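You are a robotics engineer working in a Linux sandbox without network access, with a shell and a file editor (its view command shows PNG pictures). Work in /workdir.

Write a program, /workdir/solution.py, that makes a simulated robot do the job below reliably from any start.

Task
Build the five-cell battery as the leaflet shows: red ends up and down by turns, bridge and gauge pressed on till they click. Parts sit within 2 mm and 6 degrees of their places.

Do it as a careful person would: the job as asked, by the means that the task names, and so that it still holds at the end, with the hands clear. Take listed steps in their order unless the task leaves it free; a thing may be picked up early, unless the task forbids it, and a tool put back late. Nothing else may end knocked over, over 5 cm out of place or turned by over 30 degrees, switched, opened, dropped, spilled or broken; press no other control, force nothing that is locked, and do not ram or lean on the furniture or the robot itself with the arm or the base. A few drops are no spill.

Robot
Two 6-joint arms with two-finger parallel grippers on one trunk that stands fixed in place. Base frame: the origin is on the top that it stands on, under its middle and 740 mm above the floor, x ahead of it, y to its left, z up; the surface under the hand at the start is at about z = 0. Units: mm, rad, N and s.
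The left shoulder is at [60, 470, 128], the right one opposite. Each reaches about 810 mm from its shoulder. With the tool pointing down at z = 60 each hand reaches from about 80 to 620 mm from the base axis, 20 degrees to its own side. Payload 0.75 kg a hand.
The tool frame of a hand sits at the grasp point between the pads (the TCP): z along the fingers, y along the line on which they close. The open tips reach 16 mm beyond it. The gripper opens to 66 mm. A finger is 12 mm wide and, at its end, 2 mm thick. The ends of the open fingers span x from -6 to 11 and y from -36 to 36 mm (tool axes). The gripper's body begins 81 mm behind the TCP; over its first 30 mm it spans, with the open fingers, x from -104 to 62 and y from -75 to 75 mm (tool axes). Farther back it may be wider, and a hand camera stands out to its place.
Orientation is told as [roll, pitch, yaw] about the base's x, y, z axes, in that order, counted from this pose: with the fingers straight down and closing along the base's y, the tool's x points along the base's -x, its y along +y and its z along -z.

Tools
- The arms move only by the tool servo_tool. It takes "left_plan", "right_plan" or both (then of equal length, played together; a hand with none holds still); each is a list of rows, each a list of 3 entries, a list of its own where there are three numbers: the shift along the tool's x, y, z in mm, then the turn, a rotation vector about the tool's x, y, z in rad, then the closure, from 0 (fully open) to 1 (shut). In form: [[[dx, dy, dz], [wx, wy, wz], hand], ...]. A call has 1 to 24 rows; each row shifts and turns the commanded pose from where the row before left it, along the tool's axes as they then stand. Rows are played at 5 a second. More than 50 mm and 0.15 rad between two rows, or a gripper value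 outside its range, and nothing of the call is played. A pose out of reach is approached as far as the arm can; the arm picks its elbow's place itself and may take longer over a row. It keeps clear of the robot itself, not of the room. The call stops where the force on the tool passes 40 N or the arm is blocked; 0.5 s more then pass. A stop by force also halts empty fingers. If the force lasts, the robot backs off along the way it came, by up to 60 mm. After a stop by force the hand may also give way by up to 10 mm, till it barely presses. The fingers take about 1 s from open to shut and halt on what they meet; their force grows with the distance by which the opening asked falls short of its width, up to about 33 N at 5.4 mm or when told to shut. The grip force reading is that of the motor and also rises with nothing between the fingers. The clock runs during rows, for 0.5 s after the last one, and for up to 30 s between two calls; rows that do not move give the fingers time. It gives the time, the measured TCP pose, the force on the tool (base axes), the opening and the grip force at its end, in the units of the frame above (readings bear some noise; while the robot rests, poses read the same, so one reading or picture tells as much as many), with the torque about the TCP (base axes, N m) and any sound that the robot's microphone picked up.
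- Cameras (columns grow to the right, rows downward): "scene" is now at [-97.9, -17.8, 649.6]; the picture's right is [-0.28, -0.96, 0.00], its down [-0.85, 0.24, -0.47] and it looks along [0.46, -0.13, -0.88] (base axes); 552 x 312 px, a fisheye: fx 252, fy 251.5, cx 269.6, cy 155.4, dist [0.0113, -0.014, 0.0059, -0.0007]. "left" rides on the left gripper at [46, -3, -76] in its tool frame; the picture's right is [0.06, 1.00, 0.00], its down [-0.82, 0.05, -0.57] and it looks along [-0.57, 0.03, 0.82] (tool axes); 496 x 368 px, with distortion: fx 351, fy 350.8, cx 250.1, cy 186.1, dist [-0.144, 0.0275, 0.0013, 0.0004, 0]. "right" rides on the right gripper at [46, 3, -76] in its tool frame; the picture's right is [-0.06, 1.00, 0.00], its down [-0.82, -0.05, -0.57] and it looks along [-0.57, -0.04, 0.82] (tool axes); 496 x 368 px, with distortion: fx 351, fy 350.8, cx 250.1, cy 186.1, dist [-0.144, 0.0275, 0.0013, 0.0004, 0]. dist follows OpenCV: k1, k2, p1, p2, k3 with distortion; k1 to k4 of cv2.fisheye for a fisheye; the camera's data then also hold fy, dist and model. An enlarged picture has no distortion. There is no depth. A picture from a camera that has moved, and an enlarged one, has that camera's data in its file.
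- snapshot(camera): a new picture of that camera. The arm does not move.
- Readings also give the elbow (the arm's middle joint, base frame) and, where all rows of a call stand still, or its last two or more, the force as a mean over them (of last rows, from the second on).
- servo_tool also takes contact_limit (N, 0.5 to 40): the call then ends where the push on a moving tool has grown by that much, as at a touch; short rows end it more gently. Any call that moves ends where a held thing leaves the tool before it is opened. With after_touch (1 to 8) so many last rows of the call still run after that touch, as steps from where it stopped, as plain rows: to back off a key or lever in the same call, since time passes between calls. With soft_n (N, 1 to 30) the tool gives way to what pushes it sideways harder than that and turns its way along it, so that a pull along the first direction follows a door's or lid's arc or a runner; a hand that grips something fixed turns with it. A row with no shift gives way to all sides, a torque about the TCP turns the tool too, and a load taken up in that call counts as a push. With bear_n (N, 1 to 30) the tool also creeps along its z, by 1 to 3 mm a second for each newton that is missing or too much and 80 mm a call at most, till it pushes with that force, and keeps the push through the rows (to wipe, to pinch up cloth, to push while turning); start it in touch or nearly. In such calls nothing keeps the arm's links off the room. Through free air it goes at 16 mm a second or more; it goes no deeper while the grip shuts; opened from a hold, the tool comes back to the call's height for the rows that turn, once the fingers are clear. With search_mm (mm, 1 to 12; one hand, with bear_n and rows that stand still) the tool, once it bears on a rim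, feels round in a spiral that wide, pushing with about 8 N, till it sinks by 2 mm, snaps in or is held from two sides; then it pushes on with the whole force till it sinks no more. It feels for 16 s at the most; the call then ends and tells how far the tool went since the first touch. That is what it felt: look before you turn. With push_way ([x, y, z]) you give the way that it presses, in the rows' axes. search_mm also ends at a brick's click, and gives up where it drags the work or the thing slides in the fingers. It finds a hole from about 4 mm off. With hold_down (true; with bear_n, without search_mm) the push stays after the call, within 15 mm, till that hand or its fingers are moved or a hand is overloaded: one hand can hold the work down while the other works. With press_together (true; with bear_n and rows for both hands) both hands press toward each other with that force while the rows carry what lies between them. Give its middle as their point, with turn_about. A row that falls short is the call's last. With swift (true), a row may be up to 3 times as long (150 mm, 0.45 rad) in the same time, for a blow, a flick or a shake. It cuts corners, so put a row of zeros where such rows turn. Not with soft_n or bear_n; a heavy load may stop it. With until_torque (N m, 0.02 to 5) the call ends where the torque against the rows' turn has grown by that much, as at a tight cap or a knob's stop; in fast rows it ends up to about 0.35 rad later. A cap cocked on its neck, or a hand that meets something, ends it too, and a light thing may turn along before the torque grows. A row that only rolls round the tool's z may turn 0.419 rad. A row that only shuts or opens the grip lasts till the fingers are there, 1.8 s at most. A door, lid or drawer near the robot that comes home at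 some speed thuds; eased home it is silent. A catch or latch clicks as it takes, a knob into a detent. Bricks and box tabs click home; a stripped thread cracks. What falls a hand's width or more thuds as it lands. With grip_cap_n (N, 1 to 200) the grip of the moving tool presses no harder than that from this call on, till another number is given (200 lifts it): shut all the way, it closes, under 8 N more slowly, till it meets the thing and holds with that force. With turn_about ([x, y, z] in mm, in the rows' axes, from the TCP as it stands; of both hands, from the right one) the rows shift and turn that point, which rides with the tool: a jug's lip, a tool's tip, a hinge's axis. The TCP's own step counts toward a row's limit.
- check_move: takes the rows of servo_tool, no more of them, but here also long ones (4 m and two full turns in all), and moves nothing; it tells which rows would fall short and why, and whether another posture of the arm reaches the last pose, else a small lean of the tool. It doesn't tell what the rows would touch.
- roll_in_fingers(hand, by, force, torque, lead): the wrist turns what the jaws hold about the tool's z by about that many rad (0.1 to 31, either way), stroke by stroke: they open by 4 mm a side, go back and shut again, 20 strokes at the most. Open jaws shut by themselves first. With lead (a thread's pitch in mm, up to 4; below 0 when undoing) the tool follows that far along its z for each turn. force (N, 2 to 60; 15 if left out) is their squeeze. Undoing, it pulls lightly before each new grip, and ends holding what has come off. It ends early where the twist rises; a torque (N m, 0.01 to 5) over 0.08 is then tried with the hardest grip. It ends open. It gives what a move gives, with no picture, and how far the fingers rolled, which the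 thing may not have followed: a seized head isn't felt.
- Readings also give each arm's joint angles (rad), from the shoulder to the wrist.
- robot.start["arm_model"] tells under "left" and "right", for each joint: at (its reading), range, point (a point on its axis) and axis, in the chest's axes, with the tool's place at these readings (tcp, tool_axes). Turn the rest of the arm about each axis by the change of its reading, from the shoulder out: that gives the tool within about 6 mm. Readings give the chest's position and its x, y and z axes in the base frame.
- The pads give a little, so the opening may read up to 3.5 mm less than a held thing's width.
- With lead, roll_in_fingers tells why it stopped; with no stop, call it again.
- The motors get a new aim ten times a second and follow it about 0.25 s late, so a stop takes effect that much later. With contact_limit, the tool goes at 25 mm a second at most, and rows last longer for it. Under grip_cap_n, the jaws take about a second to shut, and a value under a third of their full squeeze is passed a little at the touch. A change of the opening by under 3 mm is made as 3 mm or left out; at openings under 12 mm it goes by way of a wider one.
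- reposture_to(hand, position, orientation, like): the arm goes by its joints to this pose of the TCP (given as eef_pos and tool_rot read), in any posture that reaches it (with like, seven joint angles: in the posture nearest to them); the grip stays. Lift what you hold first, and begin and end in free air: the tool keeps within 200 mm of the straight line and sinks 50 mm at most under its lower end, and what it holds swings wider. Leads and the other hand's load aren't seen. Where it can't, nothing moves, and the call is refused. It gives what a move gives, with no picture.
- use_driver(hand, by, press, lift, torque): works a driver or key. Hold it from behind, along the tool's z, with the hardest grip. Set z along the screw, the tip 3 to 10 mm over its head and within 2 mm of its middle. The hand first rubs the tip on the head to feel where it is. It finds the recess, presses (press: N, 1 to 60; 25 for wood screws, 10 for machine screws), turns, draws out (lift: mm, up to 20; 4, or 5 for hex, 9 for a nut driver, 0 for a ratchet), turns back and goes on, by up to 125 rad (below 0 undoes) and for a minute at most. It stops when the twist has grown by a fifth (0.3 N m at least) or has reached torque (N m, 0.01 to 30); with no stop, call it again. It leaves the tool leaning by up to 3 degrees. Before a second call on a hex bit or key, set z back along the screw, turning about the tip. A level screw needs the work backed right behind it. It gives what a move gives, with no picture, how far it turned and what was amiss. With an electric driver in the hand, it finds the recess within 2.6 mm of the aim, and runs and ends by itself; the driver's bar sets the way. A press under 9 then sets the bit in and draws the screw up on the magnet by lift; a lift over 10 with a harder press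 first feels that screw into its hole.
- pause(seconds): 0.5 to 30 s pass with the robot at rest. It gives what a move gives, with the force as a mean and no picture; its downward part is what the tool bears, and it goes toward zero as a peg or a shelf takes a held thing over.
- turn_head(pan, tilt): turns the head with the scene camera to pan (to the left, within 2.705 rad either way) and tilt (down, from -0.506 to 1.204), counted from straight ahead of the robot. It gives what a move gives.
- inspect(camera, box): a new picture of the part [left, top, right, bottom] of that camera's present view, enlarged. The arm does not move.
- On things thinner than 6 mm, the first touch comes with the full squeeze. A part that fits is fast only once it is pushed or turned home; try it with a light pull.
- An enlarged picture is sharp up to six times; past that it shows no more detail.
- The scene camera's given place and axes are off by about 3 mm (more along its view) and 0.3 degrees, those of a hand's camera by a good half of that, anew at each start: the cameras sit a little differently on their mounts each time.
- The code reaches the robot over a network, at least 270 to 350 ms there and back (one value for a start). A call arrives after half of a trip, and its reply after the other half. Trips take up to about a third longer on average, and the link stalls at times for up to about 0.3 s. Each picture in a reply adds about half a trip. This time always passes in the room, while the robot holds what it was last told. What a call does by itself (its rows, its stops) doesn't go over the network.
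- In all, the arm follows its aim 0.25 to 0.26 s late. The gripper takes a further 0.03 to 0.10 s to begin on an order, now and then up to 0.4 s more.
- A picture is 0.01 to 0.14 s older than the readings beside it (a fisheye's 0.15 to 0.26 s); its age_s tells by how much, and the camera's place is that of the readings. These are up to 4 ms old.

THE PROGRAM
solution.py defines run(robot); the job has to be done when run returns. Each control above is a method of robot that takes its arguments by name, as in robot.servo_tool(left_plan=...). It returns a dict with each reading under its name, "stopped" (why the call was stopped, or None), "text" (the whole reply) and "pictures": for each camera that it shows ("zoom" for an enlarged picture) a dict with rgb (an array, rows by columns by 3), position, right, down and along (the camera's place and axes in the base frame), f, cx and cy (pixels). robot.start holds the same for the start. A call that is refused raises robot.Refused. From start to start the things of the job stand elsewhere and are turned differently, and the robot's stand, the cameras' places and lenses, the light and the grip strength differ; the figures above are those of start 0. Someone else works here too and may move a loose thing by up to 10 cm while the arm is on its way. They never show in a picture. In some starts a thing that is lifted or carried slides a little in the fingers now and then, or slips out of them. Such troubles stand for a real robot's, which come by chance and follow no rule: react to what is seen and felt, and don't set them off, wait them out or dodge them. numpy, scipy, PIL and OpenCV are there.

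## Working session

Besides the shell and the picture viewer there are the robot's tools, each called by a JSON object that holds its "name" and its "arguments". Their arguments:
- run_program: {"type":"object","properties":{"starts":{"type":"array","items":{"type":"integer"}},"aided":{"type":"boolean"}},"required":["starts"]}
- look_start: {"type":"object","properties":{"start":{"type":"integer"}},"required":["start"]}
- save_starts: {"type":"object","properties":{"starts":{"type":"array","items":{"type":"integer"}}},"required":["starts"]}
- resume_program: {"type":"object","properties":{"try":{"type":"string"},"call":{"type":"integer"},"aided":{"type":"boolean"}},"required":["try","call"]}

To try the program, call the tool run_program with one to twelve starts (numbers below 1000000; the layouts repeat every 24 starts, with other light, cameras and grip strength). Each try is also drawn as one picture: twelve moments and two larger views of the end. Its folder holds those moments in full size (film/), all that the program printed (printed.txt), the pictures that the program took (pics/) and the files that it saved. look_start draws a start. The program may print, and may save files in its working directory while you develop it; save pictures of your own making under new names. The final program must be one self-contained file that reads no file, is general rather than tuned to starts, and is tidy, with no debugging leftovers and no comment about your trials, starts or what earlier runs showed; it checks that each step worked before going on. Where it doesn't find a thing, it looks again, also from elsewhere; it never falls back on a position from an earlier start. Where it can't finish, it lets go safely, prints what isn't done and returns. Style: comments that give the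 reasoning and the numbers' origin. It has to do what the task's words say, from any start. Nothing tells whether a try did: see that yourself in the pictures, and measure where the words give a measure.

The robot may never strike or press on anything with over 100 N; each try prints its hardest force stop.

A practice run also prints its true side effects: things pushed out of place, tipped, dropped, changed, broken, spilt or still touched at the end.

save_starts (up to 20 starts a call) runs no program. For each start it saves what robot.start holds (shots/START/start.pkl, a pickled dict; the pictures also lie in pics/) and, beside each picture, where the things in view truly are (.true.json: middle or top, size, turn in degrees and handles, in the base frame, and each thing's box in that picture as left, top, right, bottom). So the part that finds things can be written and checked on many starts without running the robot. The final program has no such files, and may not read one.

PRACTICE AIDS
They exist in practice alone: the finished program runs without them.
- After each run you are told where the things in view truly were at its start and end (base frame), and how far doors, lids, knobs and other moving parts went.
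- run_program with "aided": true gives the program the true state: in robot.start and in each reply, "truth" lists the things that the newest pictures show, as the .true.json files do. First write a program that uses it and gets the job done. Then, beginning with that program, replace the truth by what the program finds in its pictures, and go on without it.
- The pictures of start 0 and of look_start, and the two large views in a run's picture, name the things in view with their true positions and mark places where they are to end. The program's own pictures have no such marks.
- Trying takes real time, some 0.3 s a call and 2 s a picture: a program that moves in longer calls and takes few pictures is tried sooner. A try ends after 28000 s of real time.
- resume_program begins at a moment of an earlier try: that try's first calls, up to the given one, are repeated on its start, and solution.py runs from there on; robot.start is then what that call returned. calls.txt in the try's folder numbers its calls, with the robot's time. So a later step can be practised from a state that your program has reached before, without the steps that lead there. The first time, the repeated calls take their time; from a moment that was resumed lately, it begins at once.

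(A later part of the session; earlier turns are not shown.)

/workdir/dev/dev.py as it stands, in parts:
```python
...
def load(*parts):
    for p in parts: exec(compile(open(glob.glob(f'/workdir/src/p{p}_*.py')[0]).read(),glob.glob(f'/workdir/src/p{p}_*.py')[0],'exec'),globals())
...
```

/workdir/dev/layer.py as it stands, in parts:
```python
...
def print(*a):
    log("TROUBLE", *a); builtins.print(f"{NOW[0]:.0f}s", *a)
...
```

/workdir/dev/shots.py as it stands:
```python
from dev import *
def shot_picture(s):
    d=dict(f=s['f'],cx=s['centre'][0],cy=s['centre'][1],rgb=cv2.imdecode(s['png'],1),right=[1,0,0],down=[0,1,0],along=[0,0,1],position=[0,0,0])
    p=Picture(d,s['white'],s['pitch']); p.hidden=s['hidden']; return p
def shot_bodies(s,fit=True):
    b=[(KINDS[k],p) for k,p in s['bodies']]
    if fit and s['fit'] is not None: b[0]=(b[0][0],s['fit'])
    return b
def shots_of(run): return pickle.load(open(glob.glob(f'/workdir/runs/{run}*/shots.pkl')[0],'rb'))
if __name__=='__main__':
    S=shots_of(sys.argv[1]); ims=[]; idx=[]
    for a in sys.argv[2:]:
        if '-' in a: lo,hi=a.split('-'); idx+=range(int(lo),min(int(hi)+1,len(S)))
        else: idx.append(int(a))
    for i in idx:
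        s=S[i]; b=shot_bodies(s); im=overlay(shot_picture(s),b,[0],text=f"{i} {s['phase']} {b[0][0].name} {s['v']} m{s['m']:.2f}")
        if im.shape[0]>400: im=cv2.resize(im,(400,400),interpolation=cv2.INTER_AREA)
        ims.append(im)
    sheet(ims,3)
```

View /workdir/tmp/a.png

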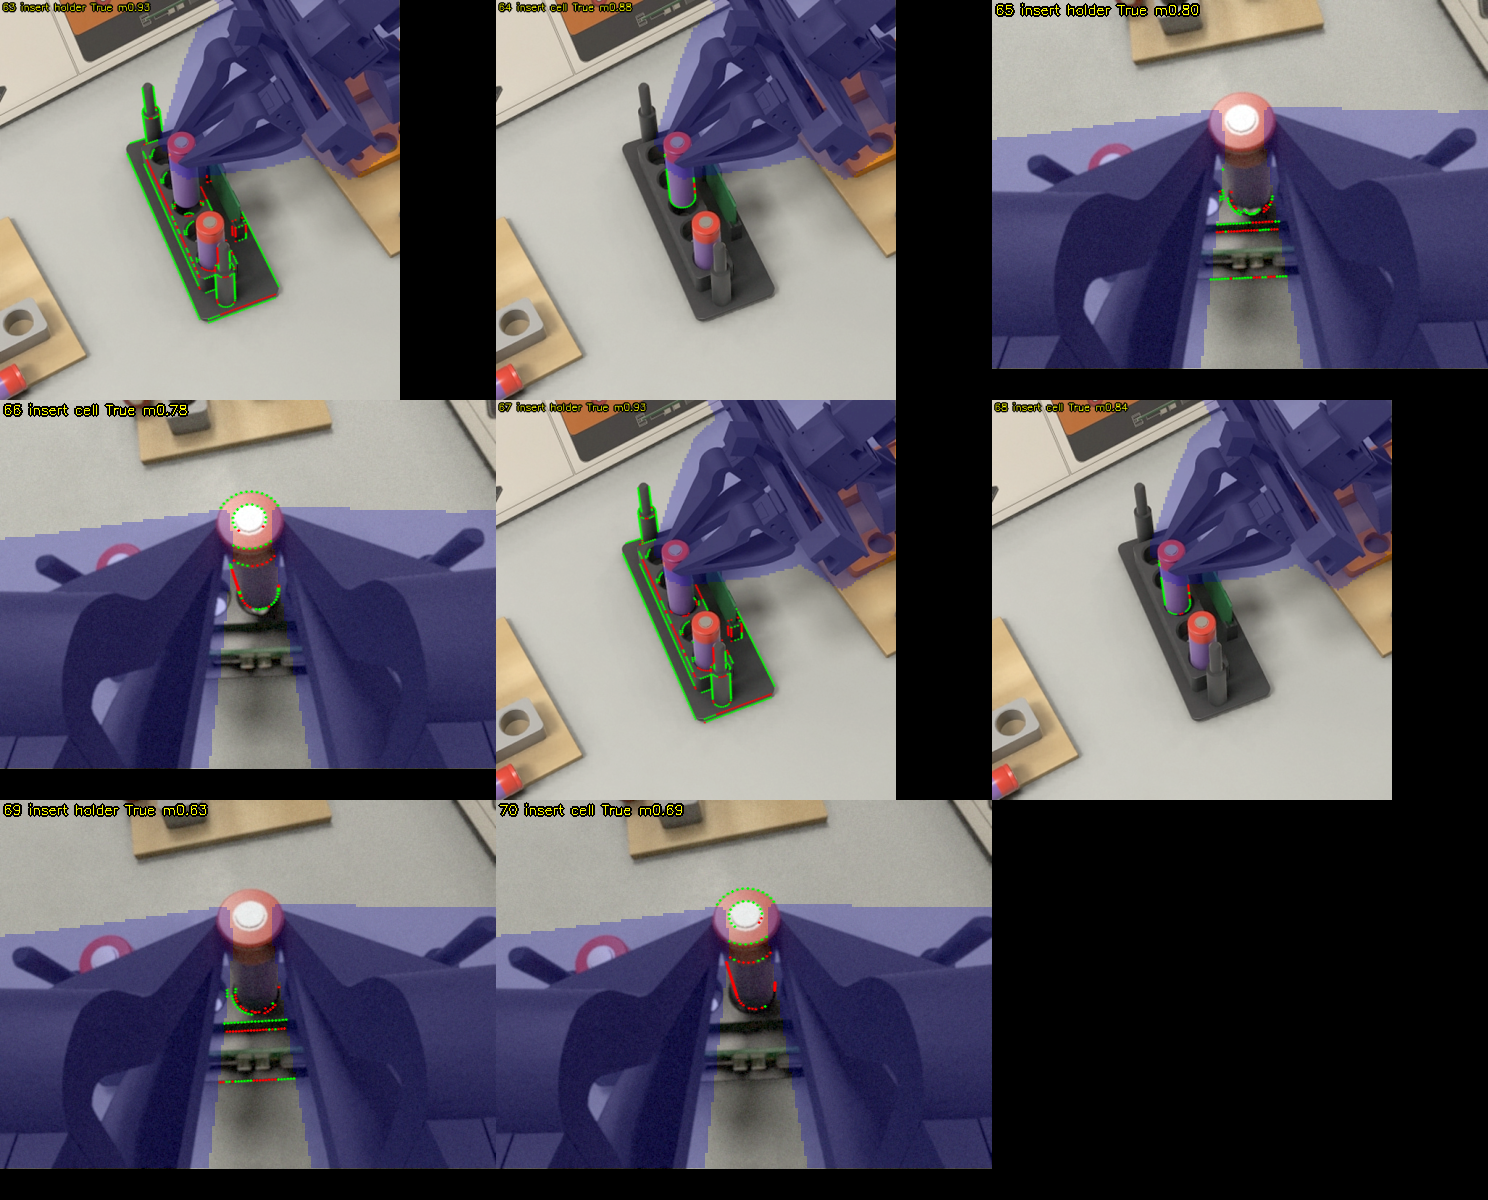

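```bash
cd /workdir; ls shots | head -30 | tr '\n' ' '; ls shots/0 shots/0/pics; python -c "
import json;d=json.load(open('shots/0/pics/000_scene.true.json'));print(json.dumps(d)[:1800])"; cat dev/dev.py | head -101
```

```text
0 1 10 11 12 13 14 15 16 17 18 19 2 20 21 22 23 3 4 5 6 7 8 9 shots/0:
pics
start.pkl

shots/0/pics:
000_left.json
000_left.png
000_left.true.json
000_right.json
000_right.png
000_right.true.json
000_scene.json
000_scene.png
000_scene.true.json
{"time_s": 0.0, "things": [{"name": "cell holder", "centre": [273.0, -145.0, 39.0], "size": [164.0, 60.0, 78.0], "yaw": -166.0, "tilt": 0, "foot_top_z": [0.0, 78.0], "box": [257, 109, 299, 168]}, {"name": "green protection card", "centre": [220.0, -411.0, 25.0], "size": [56.0, 6.0, 38.0], "yaw": -75.0, "tilt": 2, "foot_top_z": [6.0, 44.0], "box": [355, 126, 370, 138]}, {"name": "purple lithium cell", "centre": [262.0, 10.0, 39.0], "size": [18.0, 18.0, 65.0], "yaw": -90.0, "tilt": 0, "foot_top_z": [6.0, 71.0], "box": [221, 144, 231, 159]}, {"name": "purple lithium cell", "centre": [262.0, 60.0, 39.0], "size": [18.0, 18.0, 65.0], "yaw": -90.0, "tilt": 180, "foot_top_z": [6.0, 71.0], "box": [204, 149, 213, 163]}, {"name": "purple lithium cell", "centre": [318.0, -15.0, 39.0], "size": [18.0, 18.0, 65.0], "yaw": -90.0, "tilt": 0, "foot_top_z": [6.0, 71.0], "box": [226, 126, 235, 141]}, {"name": "purple lithium cell", "centre": [318.0, 35.0, 39.0], "size": [18.0, 18.0, 65.0], "yaw": -90.0, "tilt": 180, "foot_top_z": [6.0, 71.0], "box": [208, 130, 219, 145]}, {"name": "purple lithium cell", "centre": [157.0, -45.0, 9.0], "size": [18.0, 18.0, 65.0], "yaw": -171.0, "tilt": 90, "foot_top_z": [-4.0, 22.0], "box": [242, 177, 267, 193]}, {"name": "orange cell spacer", "centre": [290.0, -433.0, 11.0], "size": [160.0, 28.0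, 9.0], "yaw": -75.0, "tilt": 0, "foot_top_z": [6.0, 15.0], "box": [338, 103, 378, 131]}, {"name": "orange contact bridge", "centre": [361.0, -400.0, 18.0], "size": [164.0, 32.0, 23.0], "yaw": 88.0, "tilt": 0, "foot_top_z": [6.0, 29.0], "box": [317, 93, 364, 113]}, {"name": "charge gauge module", "centre": [212.0, -490.0, 13.0], "size": [34.0, 18.0, 18.0], "yaw": -4.0, "tilt": 13, "foot_top_z": [0.0, 26.0], "box": [379, 126, 389, 139]}, {"name": "pack parts board", "
import sys,pickle,json,glob,time
def load(*parts):
    for p in parts: exec(compile(open(glob.glob(f'/workdir/src/p{p}_*.py')[0]).read(),glob.glob(f'/workdir/src/p{p}_*.py')[0],'exec'),globals())
load(*[int(f.split("/p")[-1][0]) for f in sorted(glob.glob("/workdir/src/p*.py"))])
np.set_printoptions(precision=2,suppress=True,linewidth=180)
def sheet(ims,cols,out='/workdir/tmp/a.png'):
    H=max(i.shape[0] for i in ims);W=max(i.shape[1] for i in ims)
    m=np.zeros((H*((len(ims)+cols-1)//cols),W*cols,3),np.uint8)
    for k,i in enumerate(ims): m[k//cols*H:k//cols*H+i.shape[0],k%cols*W:k%cols*W+i.shape[1]]=i
    cv2.imwrite(out,m)
def overlay(pic,bodies,which=None,scale=1,gamma=0.7,text=None,crop=None):
    im=(255*(pic.rgb/255)**gamma).astype(np.uint8)[:,:,::-1].copy()
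    hid=cv2.warpAffine(pic.hidden,np.array([[pic.pitch,0,0],[0,pic.pitch,0.]]),im.shape[1::-1],flags=cv2.INTER_NEAREST)>0; im[hid]=im[hid]//4*3+np.array([50,0,0],np.uint8)
    im=cv2.resize(im,None,fx=scale,fy=scale,interpolation=cv2.INTER_CUBIC)
    for i in (range(len(bodies)) if which is None else which):
        E=visible_edges(pic,[bodies[i]]+bodies[:i]+bodies[i+1:])
        if not len(E.points): continue
        off,w=find_edges(pic,E,3)
        for k,uv in enumerate(E.pixels):
            good=w[k]>0.15 and abs(off[k])<1.2
            cv2.circle(im,tuple(np.round(((uv+.5)*scale-.5)*16).astype(int)),12,(0,255,0) if good else (0,0,255),-1,cv2.LINE_AA,4)
    if crop:
        c=(pic.pixels(apply(bodies[0][1],bodies[0][0].middle))*scale).astype(int)
        im=cv2.getRectSubPix(im,(crop,crop),(float(c[0]),float(c[1])))
    if text: cv2.putText(im,text,(3,14),0,0.45,(0,0,0),3); cv2.putText(im,text,(3,14),0,0.45,(0,255,255),1)
    return im
def truth(s):
    out={}
    for f in glob.glob(f'/workdir/shots/{s}/pics/000_*.true.json'):
        for t in json.load(open(f))['things']: out[(t['name'],tuple(t['centre']))]=t
    return list(out.values())
def tiles(s): return [e['r']['pictures']['zoom'] for e in pickle.load(open(f'/workdir/survey/{s}.pkl','rb'))[2:]]
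def bundle(make,par,views,fixed=(),rounds=(5,4,3,3,2,2)):
    keys=[k for k in par if k not in fixed]
    for reach in rounds:
        H=np.eye(len(keys)); b=np.zeros(len(keys)); K=make(**par)
        for v in views:
            pic=v['pic']; F=fit_edges(pic,[(K,v['T'])]+v.get('others',[]),v['T'],v['doubt'],(reach,reach))
            if F is None: continue
            v['T']=F.pose; v['q']=F.quality
            E=visible_edges(pic,[(K,v['T'])]+v.get('others',[])); off,w=find_edges(pic,E,reach); J=slopes(pic,v['T'],E.points,E.normals)
            eye=inv(v['T'])[:3,3]; P0=K.edges(eye)[:,:3]
            from scipy.spatial import cKDTree
            idx=cKDTree(P0).query(E.points)[1]; Jp=[]
            for k in keys:
                P1=v.setdefault('c',{}).get(k)
                key=(reach,k,tuple(par.values()))
                if key not in CACHE: CACHE[key]=make(**{**par,k:par[k]+1e-5})
                P1=CACHE[key].edges(eye)[:,:3]
                Jp.append((((P1-P0)/1e-5)[idx]*J[:,:3]).sum(1) if len(P1)==len(P0) else 0*w)
            Jp=np.array(Jp).T; w=w/(1+(off/(reach/2))**2)**2
            A=np.linalg.inv(J.T@(J*w[:,None])+np.linalg.inv(v['doubt'])); C=Jp.T@(J*w[:,None])
            H+=Jp.T@(Jp*w[:,None])-C@A@C.T; b+=Jp.T@(w*off)-C@A@(J.T@(w*off))
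        for k,x in zip(keys,np.linalg.solve(H,b)): par[k]+=x
    print({k:(round(float(par[k]),2),round(float(s),2)) for k,s in zip(keys,np.sqrt(np.diag(np.linalg.inv(H))))}); print('quality',np.array([v.get('q',0) for v in views]))
CACHE={}
def fisheye_rays(s,uv):
    K=np.array([[s['f'],0,s['cx']],[0,s['fy'],s['cy']],[0,0,1]])
    return cv2.fisheye.undistortPoints(np.array(uv,float)[None],K,np.array(s['dist'],float))[0]
class FakeScene:
    def __init__(s,n):
        L=pickle.load(open(f'/workdir/survey/{n}.pkl','rb')); s.full=L[1]['r']['pictures']['scene']; s.tiles=[e['r']['pictures']['zoom'] for e in L[2:]]
    def zoom(s,box):
        l,t,r,b=box; xy=fisheye_rays(s.full,[(l,t),(r,t),(l,b),(r,b)]); lo,hi=xy.min(0),xy.max(0)
        f=min(552/(hi-lo).max(),2060); c=275.5-f*(lo+hi)/2
        out=np.zeros((552,552,3),np.uint8)
        for d in s.tiles:
            k=f/d['f']; rgb=d['rgb'] if k>0.7 else cv2.GaussianBlur(d['rgb'],(0,0),0.45/k)
            M=np.array([[k,0,c[0]-k*d['cx']],[0,k,c[1]-k*d['cy']]])
            im=cv2.warpAffine(rgb,M,(552,552),flags=cv2.INTER_CUBIC); m=np.zeros((552,552),np.uint8); m[4:-4,4:-4]=1
            m=cv2.warpAffine(m,M,(552,552),flags=cv2.INTER_NEAREST)>0; out[m]=im[m]
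        return {**s.tiles[0],'rgb':out,'f':f,'cx':c[0],'cy':c[1]}
    def at(s,P,half=45):
        d=apply(inv(camera_pose(s.full)),P); r=np.hypot(*d[:2]); u=np.array([s.full['cx'],s.full['cy']])+s.full['f']*np.arctan2(r,d[2])*d[:2]/r
        return s.zoom([*(u-half),*(u+half)])

class FakeRobot:
    def __init__(s,n):
        s.scene=FakeScene(n); s.start=pickle.load(open(f'/workdir/shots/{n}/start.pkl','rb')); s.n=0
    def turn_head(s,**k): pass
    def snapshot(s,camera): return {'pictures':{'scene':s.scene.full}}
    def inspect(s,camera,box): s.n+=1; return {'pictures':{'zoom':s.scene.zoom(box)}}
NAMES={'holder':'cell holder','card':'green protection card','cell':'purple lithium cell','spacer':'orange cell spacer','bridge':'orange contact bridge','gauge':'charge gauge module','parts board':'pack parts board','leaflet':'battery leaflet'}
def against(things,tr):
    out=[]
    for t in things:
        if t.local is None: out.append(f'{t.kind.name}:MISSING'); continue
        c=apply(t.pose,t.kind.middle); cand=[a for a in tr if a['name']==NAMES.get(t.kind.name)]
        if not cand or t.kind is LEAFLET: 
            if cand: out.append(f"leaf({t.pose[0,3]-cand[0]['centre'][0]:.0f},{t.pose[1,3]-cand[0]['centre'][1]:.0f})")
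            continue
        a=min(cand,key=lambda a:np.linalg.norm(np.array(a['centre'])-c)); d=c-a['centre']
        tilt=np.degrees(np.arccos(np.clip(t.pose[2,2],-1,1))); yaw=np.degrees(np.arctan2(t.pose[1,0],t.pose[0,0]))
        per=360 if t.kind in (HOLDER,CARD,BRIDGE,BOARD) else 180
        dy=(yaw-a['yaw']+per/2)%per-per/2 if not (t.kind is CELL and abs(a['tilt']-90)>45) else 0
        out.append(f"{t.kind.name[:4]}({d[0]:.0f},{d[1]:.0f},{d[2]:.0f} y{dy:.0f} t{tilt-a['tilt']:.0f})")
    return ' '.join(out)
COL=np.array([(200,200,200),(0,0,0),(0,128,255),(200,60,140),(0,0,255),(0,200,0),(120,190,220)],np.uint8)
def classes(pic):
    im=COL[pic.paints]; im[pic.hidden>0]=(255,200,120)
    return cv2.resize(im,None,fx=pic.pitch,fy=pic.pitch,interpolation=cv2.INTER_NEAREST)[:pic.size[1],:pic.size[0]]
```

```bash
cd /workdir; awk '/^402s c258 DO insert/,/^445s c291 NOTE/' runs/019_start13/log.txt | cut -c1-140 | grep -v STATE | grep -v "follow n2"; grep offsets runs/019_start13/log.txt | cut -c1-140
```

```text
402s c258 DO insert a cell, red end down, in socket 2 @[ 263. -186.   38.] up[ 0. -0. -1.]
407s c259     follow n14 at [ 270. -180.  122.] err [-1.2 -0.2  4.7] dq [  3 -18   6  -2  -5   8] F [1.8, 3.5, -0.9] w 16.90
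407s c260   #158 head holder True m0.92 q0.87 n1 moved [ 0.5 -0.1 -1.6] [ 0.1 -0.   0. ] sig [0.5 0.3 0.5]
407s c260   #159 head cell True m0.97 q0.96 n1 moved [-0.5  1.7 -0.1] [-0.  -0.9 -0. ] sig [2.3 3.  2.7]
407s c261   #160 hand holder True m0.91 q0.91 n1 moved [ 1.4 -0.7 -0.5] [-0.2 -0.2  0.1] sig [1.7 1.2 1.3]
407s c261   #161 hand cell True m0.98 q0.97 n1 moved [0.2 0.  0.1] [0.4 0.2 0. ] sig [0.5 1.1 1.9]
410s c262     follow n4 at [ 273. -181.   95.] err [ 0.3  0.3 -0.3] dq [ 0 -2  3 -1 -7  8] F [0.2, 1.0, 1.0] w 16.90
410s c263   #162 head holder True m0.90 q0.84 n1 moved [ 1.2 -0.5 -2.4] [ 0.1 -0.  -0. ] sig [0.4 0.2 0.5]
410s c263   #163 head cell True m0.96 q0.95 n1 moved [ 0.2  1.6 -1.1] [-0.7  0.3  0. ] sig [0.6 1.  1.3]
410s c264   #164 hand holder True m0.92 q0.89 n1 moved [-0.1  0.3 -0.4] [ 0.  0. -0.] sig [0.5 0.3 0.7]
410s c264   #165 hand cell True m0.92 q0.85 n1 moved [0.2 0.  0.5] [ 0.8 -0.4 -0. ] sig [0.3 0.6 1. ]
426s c275   #166 head holder True m0.91 q0.86 n1 moved [ 3.2 -1.2 -4.2] [ 0.1 -0.   0.1] sig [1.1 1.  0.5]
426s c275   #167 head cell True m0.82 q0.87 n1 moved [-0.6 -0.6 -0.4] [ 1.1 -0.7  0. ] sig [0.8 1.3 1.4]
426s c276   #168 hand holder True m0.89 q0.86 n1 moved [ 0.2  0.3 -0.1] [ 0.  -0.1  0. ] sig [0.5 0.4 0.5]
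426s c276   #169 hand cell True m0.80 q0.67 n1 moved [0.4 0.6 0.4] [-1.1  0.6 -0. ] sig [0.4 0.8 1.1]
426s c276 NOTE height 4.78
429s c277     follow n4 at [ 273. -183.   95.] err [-0.5 -1.8 -1.7] dq [-2 -2  9  0 -6 -4] F [0.2, -0.7, -2.7] w 16.90
429s c278   #170 head holder True m0.91 q0.86 n1 moved [ 3.3 -2.1 -5.7] [-0.2  0.   0.5] sig [0.4 0.2 0.5]
429s c278   #171 head cell True m0.93 q0.91 n1 moved [ 0.3  1.3 -0.4] [-0.9  0.4 -0. ] sig [0.6 1.1 1.3]
429s c279   #172 hand holder True m0.90 q0.87 n1 moved [ 0.3 -0.8 -0.2] [-0.3 -0.1  0.1] sig [0.5 0.3 0.5]
429s c279   #173 hand cell True m0.88 q0.82 n1 moved [ 0.2  0.1 -0.2] [-0.4  0.4 -0. ] sig [0.3 0.6 1. ]
445s c290   #174 head holder True m0.91 q0.85 n1 moved [ 3.1 -1.8 -4.2] [ 0.  -0.   0.3] sig [1.1 1.  0.5]
445s c290   #175 head cell None m0.00 q0.00 n3 moved [0. 0. 0.] [0. 0. 0.] sig [0.8 1.3 1.4]
445s c291   #176 hand holder True m0.91 q0.88 n1 moved [ 0.1  0.3 -0.1] [ 0.  -0.1 -0. ] sig [0.5 0.5 0.5]
445s c291   #177 hand cell True m0.88 q0.82 n1 moved [ 0.7  0.8 -0. ] [-1.9  1.3 -0. ] sig [0.7 1.2 1.2]
445s c291 NOTE height 4.75
54s c31 offsets deg [-1.79  0.33 -0.66  2.74  2.59  4.11] mount [-1.26 -0.39  0.21]
99s c62 offsets deg [-1.43  0.22 -0.69  3.06  2.8   4.65] mount [-0.54 -0.48  0.61]
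146s c95 offsets deg [-1.47  0.35 -0.76  3.07  3.03  4.59] mount [-0.44 -0.22  0.57]
248s c163 offsets deg [-0.81  0.11 -0.39  3.2   3.18  5.09] mount [-0.48 -0.73  0.63]
380s c248 offsets deg [-1.08 -0.11 -0.24  2.63  3.25  5.29] mount [-0.47 -0.87  1.01]
520s c360 offsets deg [-1.01 -0.11 -0.29  3.12  3.13  5.14] mount [-0.43 -0.37  0.51]
678s c489 offsets deg [0. 0. 0. 0. 0. 0.] mount [-0.38 -0.18  0.31]
736s c537 offsets deg [-1.15  0.28 -0.33  3.08  2.91  1.85] mount [-0.33 -0.18  0.32]
802s c571 offsets deg [-1.34 -0.11  0.05  3.51  2.63  3.46] mount [-0.33 -0.16  0.35]
865s c623 offsets deg [-1.18 -0.22 -0.03  3.33  2.95  4.49] mount [-0.34 -0.06  0.29]
918s c654 offsets deg [-1.14 -0.43 -0.02  3.28  3.14  4.92] mount [-0.34 -0.07  0.31]
```

```bash
cd /workdir; awk '/DO pick gauge/{f=1} f' runs/019_start7/log.txt | cut -c1-150 | awk '/DO insert/{g=1} g' | head -130 | sed 's/dq \[[^]]*\] //; s/  */ /g'
```

```text
484s c334 DO insert the gauge @[ 278. -182. 94.] up[ 0. -0. 1.]
490s c335 follow n21 at [ 269. -178. 137.] err [-0.9 -1.2 -1.8] F [-1.0, -3.7, -0.6] w 35.30
490s c336 #215 head bridge True m0.91 q0.93 n1 moved [-0.1 0. 0.1] [-0.1 -0.1 -0. ] sig [0.3 0.6 1. ]
490s c336 #216 head holder True m0.90 q0.85 n1 moved [-0.8 1.2 -1.9] [0. 0. 0.] sig [0.2 0.3 0.4]
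490s c336 #217 head gauge None m0.00 q0.00 n0 moved [0. 0. 0.] [0. 0. 0.] sig [1.5 2.8 2.8]
490s c337 #218 hand bridge True m0.90 q0.85 n1 moved [-0. 0. 0.8] [0. 0. 0.2] sig [1.5 1.7 1.6]
490s c337 #219 hand holder True m0.98 q0.98 n1 moved [ 0.1 -0.5 0. ] [-0.1 0. -0. ] sig [0.5 0.8 1.1]
490s c337 #220 hand gauge True m0.69 q0.52 n11 moved [-0.2 0.3 -1. ] [-2.2 0.1 0.7] sig [0.6 2.3 2.3]
493s c338 follow n3 at [ 272. -176. 119.] err [2.5 0.1 0.5] F [-0.5, 0.0, 1.9] w 35.00
493s c339 #221 head bridge True m0.91 q0.95 n1 moved [ 0.3 -0.3 0.5] [-0.1 -0. -0. ] sig [0.2 0.4 0.7]
493s c339 #222 head holder True m0.85 q0.75 n1 moved [-0. 0.1 0. ] [ 0. -0. 0.] sig [0.2 0.3 0.4]
493s c339 #223 head gauge None m0.00 q0.00 n0 moved [0. 0. 0.] [0. 0. 0.] sig [0.6 0.9 1.9]
493s c340 #224 hand bridge True m0.94 q0.94 n1 moved [ 0. -0.2 0.2] [-0. 0. -0.] sig [0.4 0.3 0.6]
493s c340 #225 hand holder True m0.92 q0.92 n1 moved [-0. 0.2 -0.4] [ 0. -0. 0.1] sig [0.4 0.3 0.7]
493s c340 #226 hand gauge True m0.68 q0.47 n1 moved [-0.1 -0.1 -1. ] [ 0.2 0. -0.7] sig [0.3 0.8 1.7]
496s c341 follow n2 at [ 271. -176. 116.] err [2. 0.7 1.3] F [1.5, 3.2, -1.4] w 35.00
498s c342 follow n2 at [ 270. -176. 115.] err [ 0.8 0. -0.2] F [3.0, 3.4, 0.6] w 35.00
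499s c343 follow n2 at [ 270. -176. 115.] err [ 0.7 -0.1 -0.1] F [1.3, 0.5, 0.0] w 35.00
501s c344 follow n2 at [ 270. -176. 115.] err [0.5 0.1 2.7] F [-0.1, -2.3, 7.3] w 35.00
501s c345 #227 head bridge True m0.92 q0.94 n1 moved [ 0.1 -0.1 0. ] [-0.1 -0. -0. ] sig [1. 1.1 0.6]
501s c345 #228 head holder True m0.86 q0.76 n1 moved [-0.1 -0. 0.2] [ 0. -0. 0.] sig [0.3 0.4 0.4]
501s c345 #229 head gauge None m0.00 q0.00 n0 moved [0. 0. 0.] [0. 0. 0.] sig [0.5 1.2 1.6]
501s c346 #230 hand bridge True m0.96 q0.96 n1 moved [0.1 0. 0.3] [-0. -0. -0.] sig [0.4 0.3 0.4]
501s c346 #231 hand holder True m0.85 q0.85 n1 moved [ 0. 0.1 -0.1] [ 0. -0. -0.] sig [0.4 0.3 0.6]
501s c346 #232 hand gauge True m0.75 q0.60 n2 moved [0. 0.1 0.3] [-0.1 -0.1 -0.2] sig [0.3 1.1 1.5]
501s c346 NOTE height 7.98
504s c347 follow n2 at [ 268. -176. 119.] err [-1.1 0.6 -0.8] F [-0.4, 0.0, -2.4] w 35.00
504s c348 #233 head bridge True m0.91 q0.94 n1 moved [ 0.1 -0.2 0.3] [-0.1 -0. -0. ] sig [0.2 0.3 0.5]
504s c348 #234 head holder True m0.86 q0.77 n1 moved [-0. 0. 0.1] [0. 0. 0.] sig [0.2 0.3 0.4]
504s c348 #235 head gauge None m0.00 q0.00 n0 moved [0. 0. 0.] [0. 0. 0.] sig [0.5 0.9 1.3]
504s c349 #236 hand bridge True m0.90 q0.84 n1 moved [-0.1 -0.2 0.1] [-0. 0.1 0.1] sig [0.3 0.2 0.4]
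504s c349 #237 hand holder None m0.00 q0.00 n0 moved [0. 0. 0.] [0. 0. 0.] sig [0.4 0.2 0.5]
504s c349 #238 hand gauge True m0.74 q0.62 n3 moved [ 0. -0. -0.2] [-0. -0. -0.1] sig [0.2 0.8 1.1]
507s c350 follow n2 at [ 268. -176. 116.] err [-0.9 -0. 0.1] F [1.7, 2.4, 0.2] w 35.00
508s c351 follow n2 at [ 268. -176. 116.] err [-0.7 -0.1 0.1] F [-1.9, -2.4, 2.6] w 35.00
510s c352 follow n2 at [ 268. -176. 116.] err [-0.6 -0. 0.1] F [-1.5, -4.3, 0.8] w 35.00
511s c353 follow n2 at [ 269. -177. 114.] err [ 0.2 -0.9 2. ] F [-2.4, -2.4, 11.0] w 34.60
513s c354 follow n3 at [ 270. -178. 113.] err [ 0.7 -1.5 3.9] F [-2.0, -5.0, 10.3] w 34.60
513s c355 #239 head bridge True m0.91 q0.94 n1 moved [-0. -0.3 0.2] [-0.1 -0. 0. ] sig [1. 1.1 0.5]
513s c355 #240 head holder True m0.85 q0.76 n1 moved [-0.1 0. 0.2] [ 0. -0. 0.] sig [0.3 0.4 0.4]
513s c355 #241 head gauge None m0.00 q0.00 n0 moved [0. 0. 0.] [0. 0. 0.] sig [0.5 1.2 1.4]
513s c356 #242 hand bridge True m0.93 q0.94 n1 moved [0. 0.1 0.1] [-0. -0. -0.] sig [0.4 0.3 0.4]
513s c356 #243 hand holder None m0.00 q0.00 n1 moved [0. 0. 0.] [0. 0. 0.] sig [0.4 0.3 0.5]
513s c356 #244 hand gauge True m0.56 q0.30 n4 moved [0.1 0.5 0. ] [-0.2 0. 0. ] sig [0.2 1.1 1.3]
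513s c356 NOTE height 5.56
516s c357 follow n2 at [ 268. -175. 119.] err [-0.7 0.7 -0.6] F [0.7, -0.9, -2.2] w 34.60
516s c358 #245 head bridge True m0.92 q0.95 n1 moved [ 0. -0.1 0.1] [-0.1 -0. -0. ] sig [0.2 0.3 0.5]
516s c358 #246 head holder True m0.84 q0.73 n1 moved [-0. -0.1 0.3] [0. 0. 0.] sig [0.2 0.3 0.3]
516s c358 #247 head gauge None m0.00 q0.00 n0 moved [0. 0. 0.] [0. 0. 0.] sig [0.5 1. 1.4]
516s c359 #248 hand bridge True m0.89 q0.83 n1 moved [-0.1 0.1 0.2] [-0. 0. 0.] sig [0.3 0.2 0.3]
516s c359 #249 hand holder None m0.00 q0.00 n1 moved [0. 0. 0.] [0. 0. 0.] sig [0.4 0.3 0.5]
516s c359 #250 hand gauge True m0.65 q0.46 n2 moved [0.1 1.3 0.5] [6. 0. 0.] sig [0.2 0.9 1.3]
520s c360 follow n5 at [ 271. -175. 117.] err [0.3 0.8 0.6] F [1.9, 3.3, 0.1] w 34.60
521s c361 follow n2 at [ 270. -177. 116.] err [-0.3 -0.4 -0.6] F [0.0, 2.4, 0.7] w 34.60
522s c362 follow n2 at [ 271. -175. 119.] err [0.6 1.3 2. ] F [-0.5, -0.2, -0.3] w 34.60
524s c363 follow n3 at [ 270. -176. 115.] err [0.1 0. 1.4] F [-0.8, 1.2, 8.2] w 34.60
526s c364 follow n2 at [ 271. -177. 114.] err [ 0.5 -0.4 3.5] F [0.2, 0.0, 12.6] w 34.30
526s c365 #251 head bridge True m0.93 q0.96 n1 moved [ 0. -0.2 0.4] [-0.1 -0. -0.1] sig [1. 1. 0.5]
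526s c365 #252 head holder True m0.86 q0.75 n1 moved [ 0.2 -0.5 1. ] [ 0. -0. 0.1] sig [0.3 0.3 0.3]
526s c365 #253 head gauge None m0.00 q0.00 n0 moved [0. 0. 0.] [0. 0. 0.] sig [0.5 1.2 1.6]
526s c366 #254 hand bridge True m0.72 q0.52 n1 moved [-0.1 0.5 -0.1] [ 0. -0. 0.1] sig [0.4 0.4 0.5]
526s c366 #255 hand holder True m0.96 q0.96 n1 moved [ 0.1 -0.8 -0.7] [-0.2 -0. -0. ] sig [0.4 0.3 0.5]
526s c366 #256 hand gauge True m0.58 q0.35 n2 moved [ 0.1 -0.3 -0.2] [-0.9 0.1 -0. ] sig [0.2 1. 1.5]
526s c366 NOTE height 5.22
529s c367 follow n2 at [ 269. -175. 122.] err [-0.9 0.5 0.6] F [0.0, -0.7, -2.0] w 34.30
529s c368 #257 head bridge True m0.92 q0.96 n1 moved [ 0.1 -0.4 0.5] [-0.1 -0. -0.1] sig [0.2 0.3 0.5]
529s c368 #258 head holder True m0.85 q0.74 n1 moved [ 0.2 -0.5 0.9] [ 0. -0. 0.] sig [0.2 0.2 0.3]
529s c368 #259 head gauge None m0.00 q0.00 n0 moved [0. 0. 0.] [0. 0. 0.] sig [0.5 0.9 1.5]
529s c369 #260 hand bridge True m0.87 q0.77 n1 moved [-0. 0.1 0.2] [-0. 0. 0.1] sig [0.3 0.3 0.4]
529s c369 #261 hand holder True m0.98 q0.98 n1 moved [ 0. -0.4 -0.5] [-0.1 -0. -0. ] sig [0.4 0.2 0.5]
529s c369 #262 hand gauge True m0.57 q0.33 n1 moved [0.1 0.9 0.1] [0.9 0. 0. ] sig [0.2 0.8 1.4]
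532s c370 follow n2 at [ 269. -174. 119.] err [ 0.3 -0.4 1.7] F [0.1, 0.4, 1.9] w 34.30
533s c371 follow n2 at [ 269. -174. 117.] err [-0. 0.3 0.3] F [-1.2, -1.3, 4.5] w 34.30
534s c372 follow n2 at [ 270. -174. 117.] err [ 0.7 -0.4 -0.3] F [-2.6, -4.2, 1.4] w 34.30
536s c373 follow n2 at [ 270. -175. 115.] err [ 0.9 -1.1 1.3] F [-0.4, -1.0, 8.0] w 34.30
537s c374 follow n2 at [ 270. -176. 113.] err [ 1.4 -2.1 1.8] F [1.2, -2.8, 8.3] w 33.90
539s c375 follow n3 at [ 270. -176. 110.] err [ 0.7 -2.2 2.5] F [-0.3, -5.0, 8.3] w 33.20
539s c376 #263 head bridge True m0.92 q0.95 n1 moved [-0.1 -0.6 0.3] [-0.1 -0. 0.1] sig [1. 1. 0.5]
539s c376 #264 head holder True m0.87 q0.78 n1 moved [ 0. -0. 0.2] [ 0. -0. 0.] sig [0.3 0.3 0.3]
539s c376 #265 head gauge None m0.00 q0.00 n0 moved [0. 0. 0.] [0. 0. 0.] sig [0.4 1.1 1.7]
539s c377 #266 hand bridge True m0.73 q0.53 n1 moved [-0. 0.2 0. ] [0. 0. 0.1] sig [0.4 0.3 0.4]
539s c377 #267 hand holder True m0.98 q0.98 n1 moved [ 0. -0.4 -0.4] [-0.1 -0. -0.1] sig [0.4 0.2 0.5]
539s c377 #268 hand gauge True m0.55 q0.37 n2 moved [-0.2 0.1 0.6] [ 0.1 -0.1 0.1] sig [0.2 1.1 1.6]
539s c377 NOTE height 1.89
542s c378 follow n3 at [ 270. -176. 110.] err [ 0.1 -1.4 4.5] F [-1.9, -4.5, 18.4] w 33.20
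544s c379 follow n3 at [ 270. -176. 110.] err [ 0.1 -1.3 7.4] F [-2.2, -3.4, 21.3] w 33.20
546s c380 follow n4 at [ 270. -176. 110.] err [ 0.3 -1.2 10.3] F [-5.9, -6.4, 27.6] w 33.20
548s c381 follow n4 at [ 270. -176. 110.] err [ 0.7 -1.1 12.9] F [-6.6, -6.9, 32.1] w 33.20
548s c381 DO release bridge@[ 278. -181. 78.] up[ 0.01 -0.01 1. ]
549s c382 follow n2 at [ 271. -176. 110.] err [0.2 0. 0.6] F [0.2, 0.6, 0.0] w 33.20
553s c384 follow n5 at [ 262. -165. 151.] err [-1.4 0.5 -2. ] F [0.1, 1.3, -2.0] w 41.30
553s c384 DO verify the gauge gauge@[ 279. -182. 96.] up[-0.01 -0.02 1. ]
553s c385 #269 head holder True m0.86 q0.76 n1 moved [-0.4 -0.3 0.3] [0. 0. 0.1] sig [1. 1. 0.3]
553s c385 #270 head gauge None m0.00 q0.00 n0 moved [0. 0. 0.] [0. 0. 0.] sig [1.6 1.6 1.9]
553s c385 #271 head bridge True m0.83 q0.77 n1 moved [ 0.2 -0.4 0.7] [-0.1 -0. -0.1] sig [0.3 0.4 0.5]
553s c386 #272 hand holder True m0.93 q0.93 n1 moved [ 0.2 -0.1 -0. ] [-0. -0.1 -0.1] sig [0.7 0.6 0.6]
553s c386 #273 hand gauge False m0.46 q0.51 n9 moved [ 0.3 -3.9 -0.2] [0.9 0.1 1.3] sig [1.6 1.6 1.9]
553s c386 #274 hand bridge True m0.96 q0.93 n1 moved [-0. -0.3 0.2] [-0. -0. 0.1] sig [0.4 0.3 0.5]
553s c386 NOTE seat error [-0.37 1.45 1.6 0. 0.02 -0. ]
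553s c386 TROUBLE Taking stock anew: not all is in its place after the gauge.
553s c386 STATE c386 after call 386
553s c386 DO withdraw
560s c387 follow n22 at [ 301. -474. 262.] err [ 0. -0.2 1.8] F [2.7, -0.6, 0.9] w 41.30
560s c387 DO take_stock
560s c388 #275 head leaflet True m0.83 q0.69 n1 moved [-0.7 -1.2 -4.7] [1.7 0.2 0.1] sig [4.2 2.2 3.7]
560s c389 #276 head parts board True m0.96 q0.92 n1 moved [-1.1 -4.4 2.2] [-0.4 -0.1 0. ] sig [4. 4. 0.5]
560s c390 #277 head rack True m0.89 q0.83 n1 moved [-1. -1.1 3.2] [-0.4 0. -0.2] sig [4. 4. 0.5]
560s c391 #278 head holder True m0.93 q0.86 n1 moved [-0.2 0.5 -1.2] [ 0. -0. 0.1] sig [4. 4. 0.3]
560s c392 #279 head gauge False m0.46 q0.39 n8 moved [-0.9 -1.9 -1. ] [-0.5 -1.2 1. ] sig [1.6 1.7 1.9]
560s c393 #280 head gauge False m0.43 q0.34 n2 moved [-0.8 -0.6 1. ] [ 0. -0.9 0.5] sig [1. 1.1 2.1]
560s c396 #281 head gauge True m0.66 q0.94 n39 moved [ 0.2 -0. 0.1] [-0.6 -0. -0.3] sig [20. 8.9 18.4]
560s c396 STATE c396 after call 396
560s c396 offsets deg [ 1.16 0.35 -0.41 -3.24 0.63 -0.35] mount [-0.22 1.3 -1.39]
560s c396 DO carry_out the gauge
560s c396 DO pick gauge@[ 336. -205. 12.] up[ 0.56 -0.72 0.42] cost 8.3 skew 0 w34 at [-0. -1. 1.] dir [-0. -0.6 -0.8]
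577s c397 follow n22 at [ 354. -224. 69.] err [-3.4 1.3 -2.2] F [-0.2, -0.7, 1.6] w 50.00
577s c398 #282 hand gauge False m0.17 q0.05 n42 moved [ 0.6 4.8 -3.6] [-1.2 -2.5 -1.8] sig [3.8 2.5 3.1]
577s c404 #283 hand gauge True m0.66 q0.37 n42 moved [ 2.4 -1.4 5.8] [ 1.2 2.1 -2.2] sig [19.1 7.6 20.2]
577s c404 TROUBLE Taking stock anew: the gauge is not where it was.
577s c404 STATE c404 after call 404
577s c404 DO withdraw
593s c405 follow n4 at [ 364. -234. 92.] err [ 1.1 0.2 -1.8] F [0.5, 0.9, -3.2] w 50.00
595s c406 follow n4 at [ 363. -234. 145.] err [-0.2 -0.4 -0.7] F [0.1, 0.4, -2.0] w 50.00
600s c407 follow n22 at [ 301. -475. 262.] err [ 0.3 -1.3 1.9] F [2.9, -0.1, 1.0] w 50.00
600s c407 DO take_stock
600s c408 #284 head leaflet True m0.88 q0.77 n1 moved [ 0.9 -1.9 -5.3] [ 1. -0.7 0.4] sig [4.2 2. 3.7]
600s c409 #285 head parts board True m0.96 q0.93 n1 moved [-0.7 -1.4 2.3] [-0.3 -0.1 -0. ] sig [4. 4. 0.5]
600s c410 #286 head rack True m0.89 q0.84 n1 moved [-0.9 -1.9 3.3] [-0.3 0. 0. ] sig [4. 4. 0.5]
600s c411 #287 head holder True m0.93 q0.87 n1 moved [-0.3 0.7 -1.2] [ 0. -0. -0.] sig [4. 4. 0.3]
600s c412 #288 head gauge None m0.00 q0.00 n0 moved [0. 0. 0.] [0. 0. 0.] sig [11.6 3.4 6.1]
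```

```bash
cd /workdir/dev; python shots.py 019_start7 220 226 232 244 256 268 273 279 281 >/dev/null
```

```text
(no output)
```

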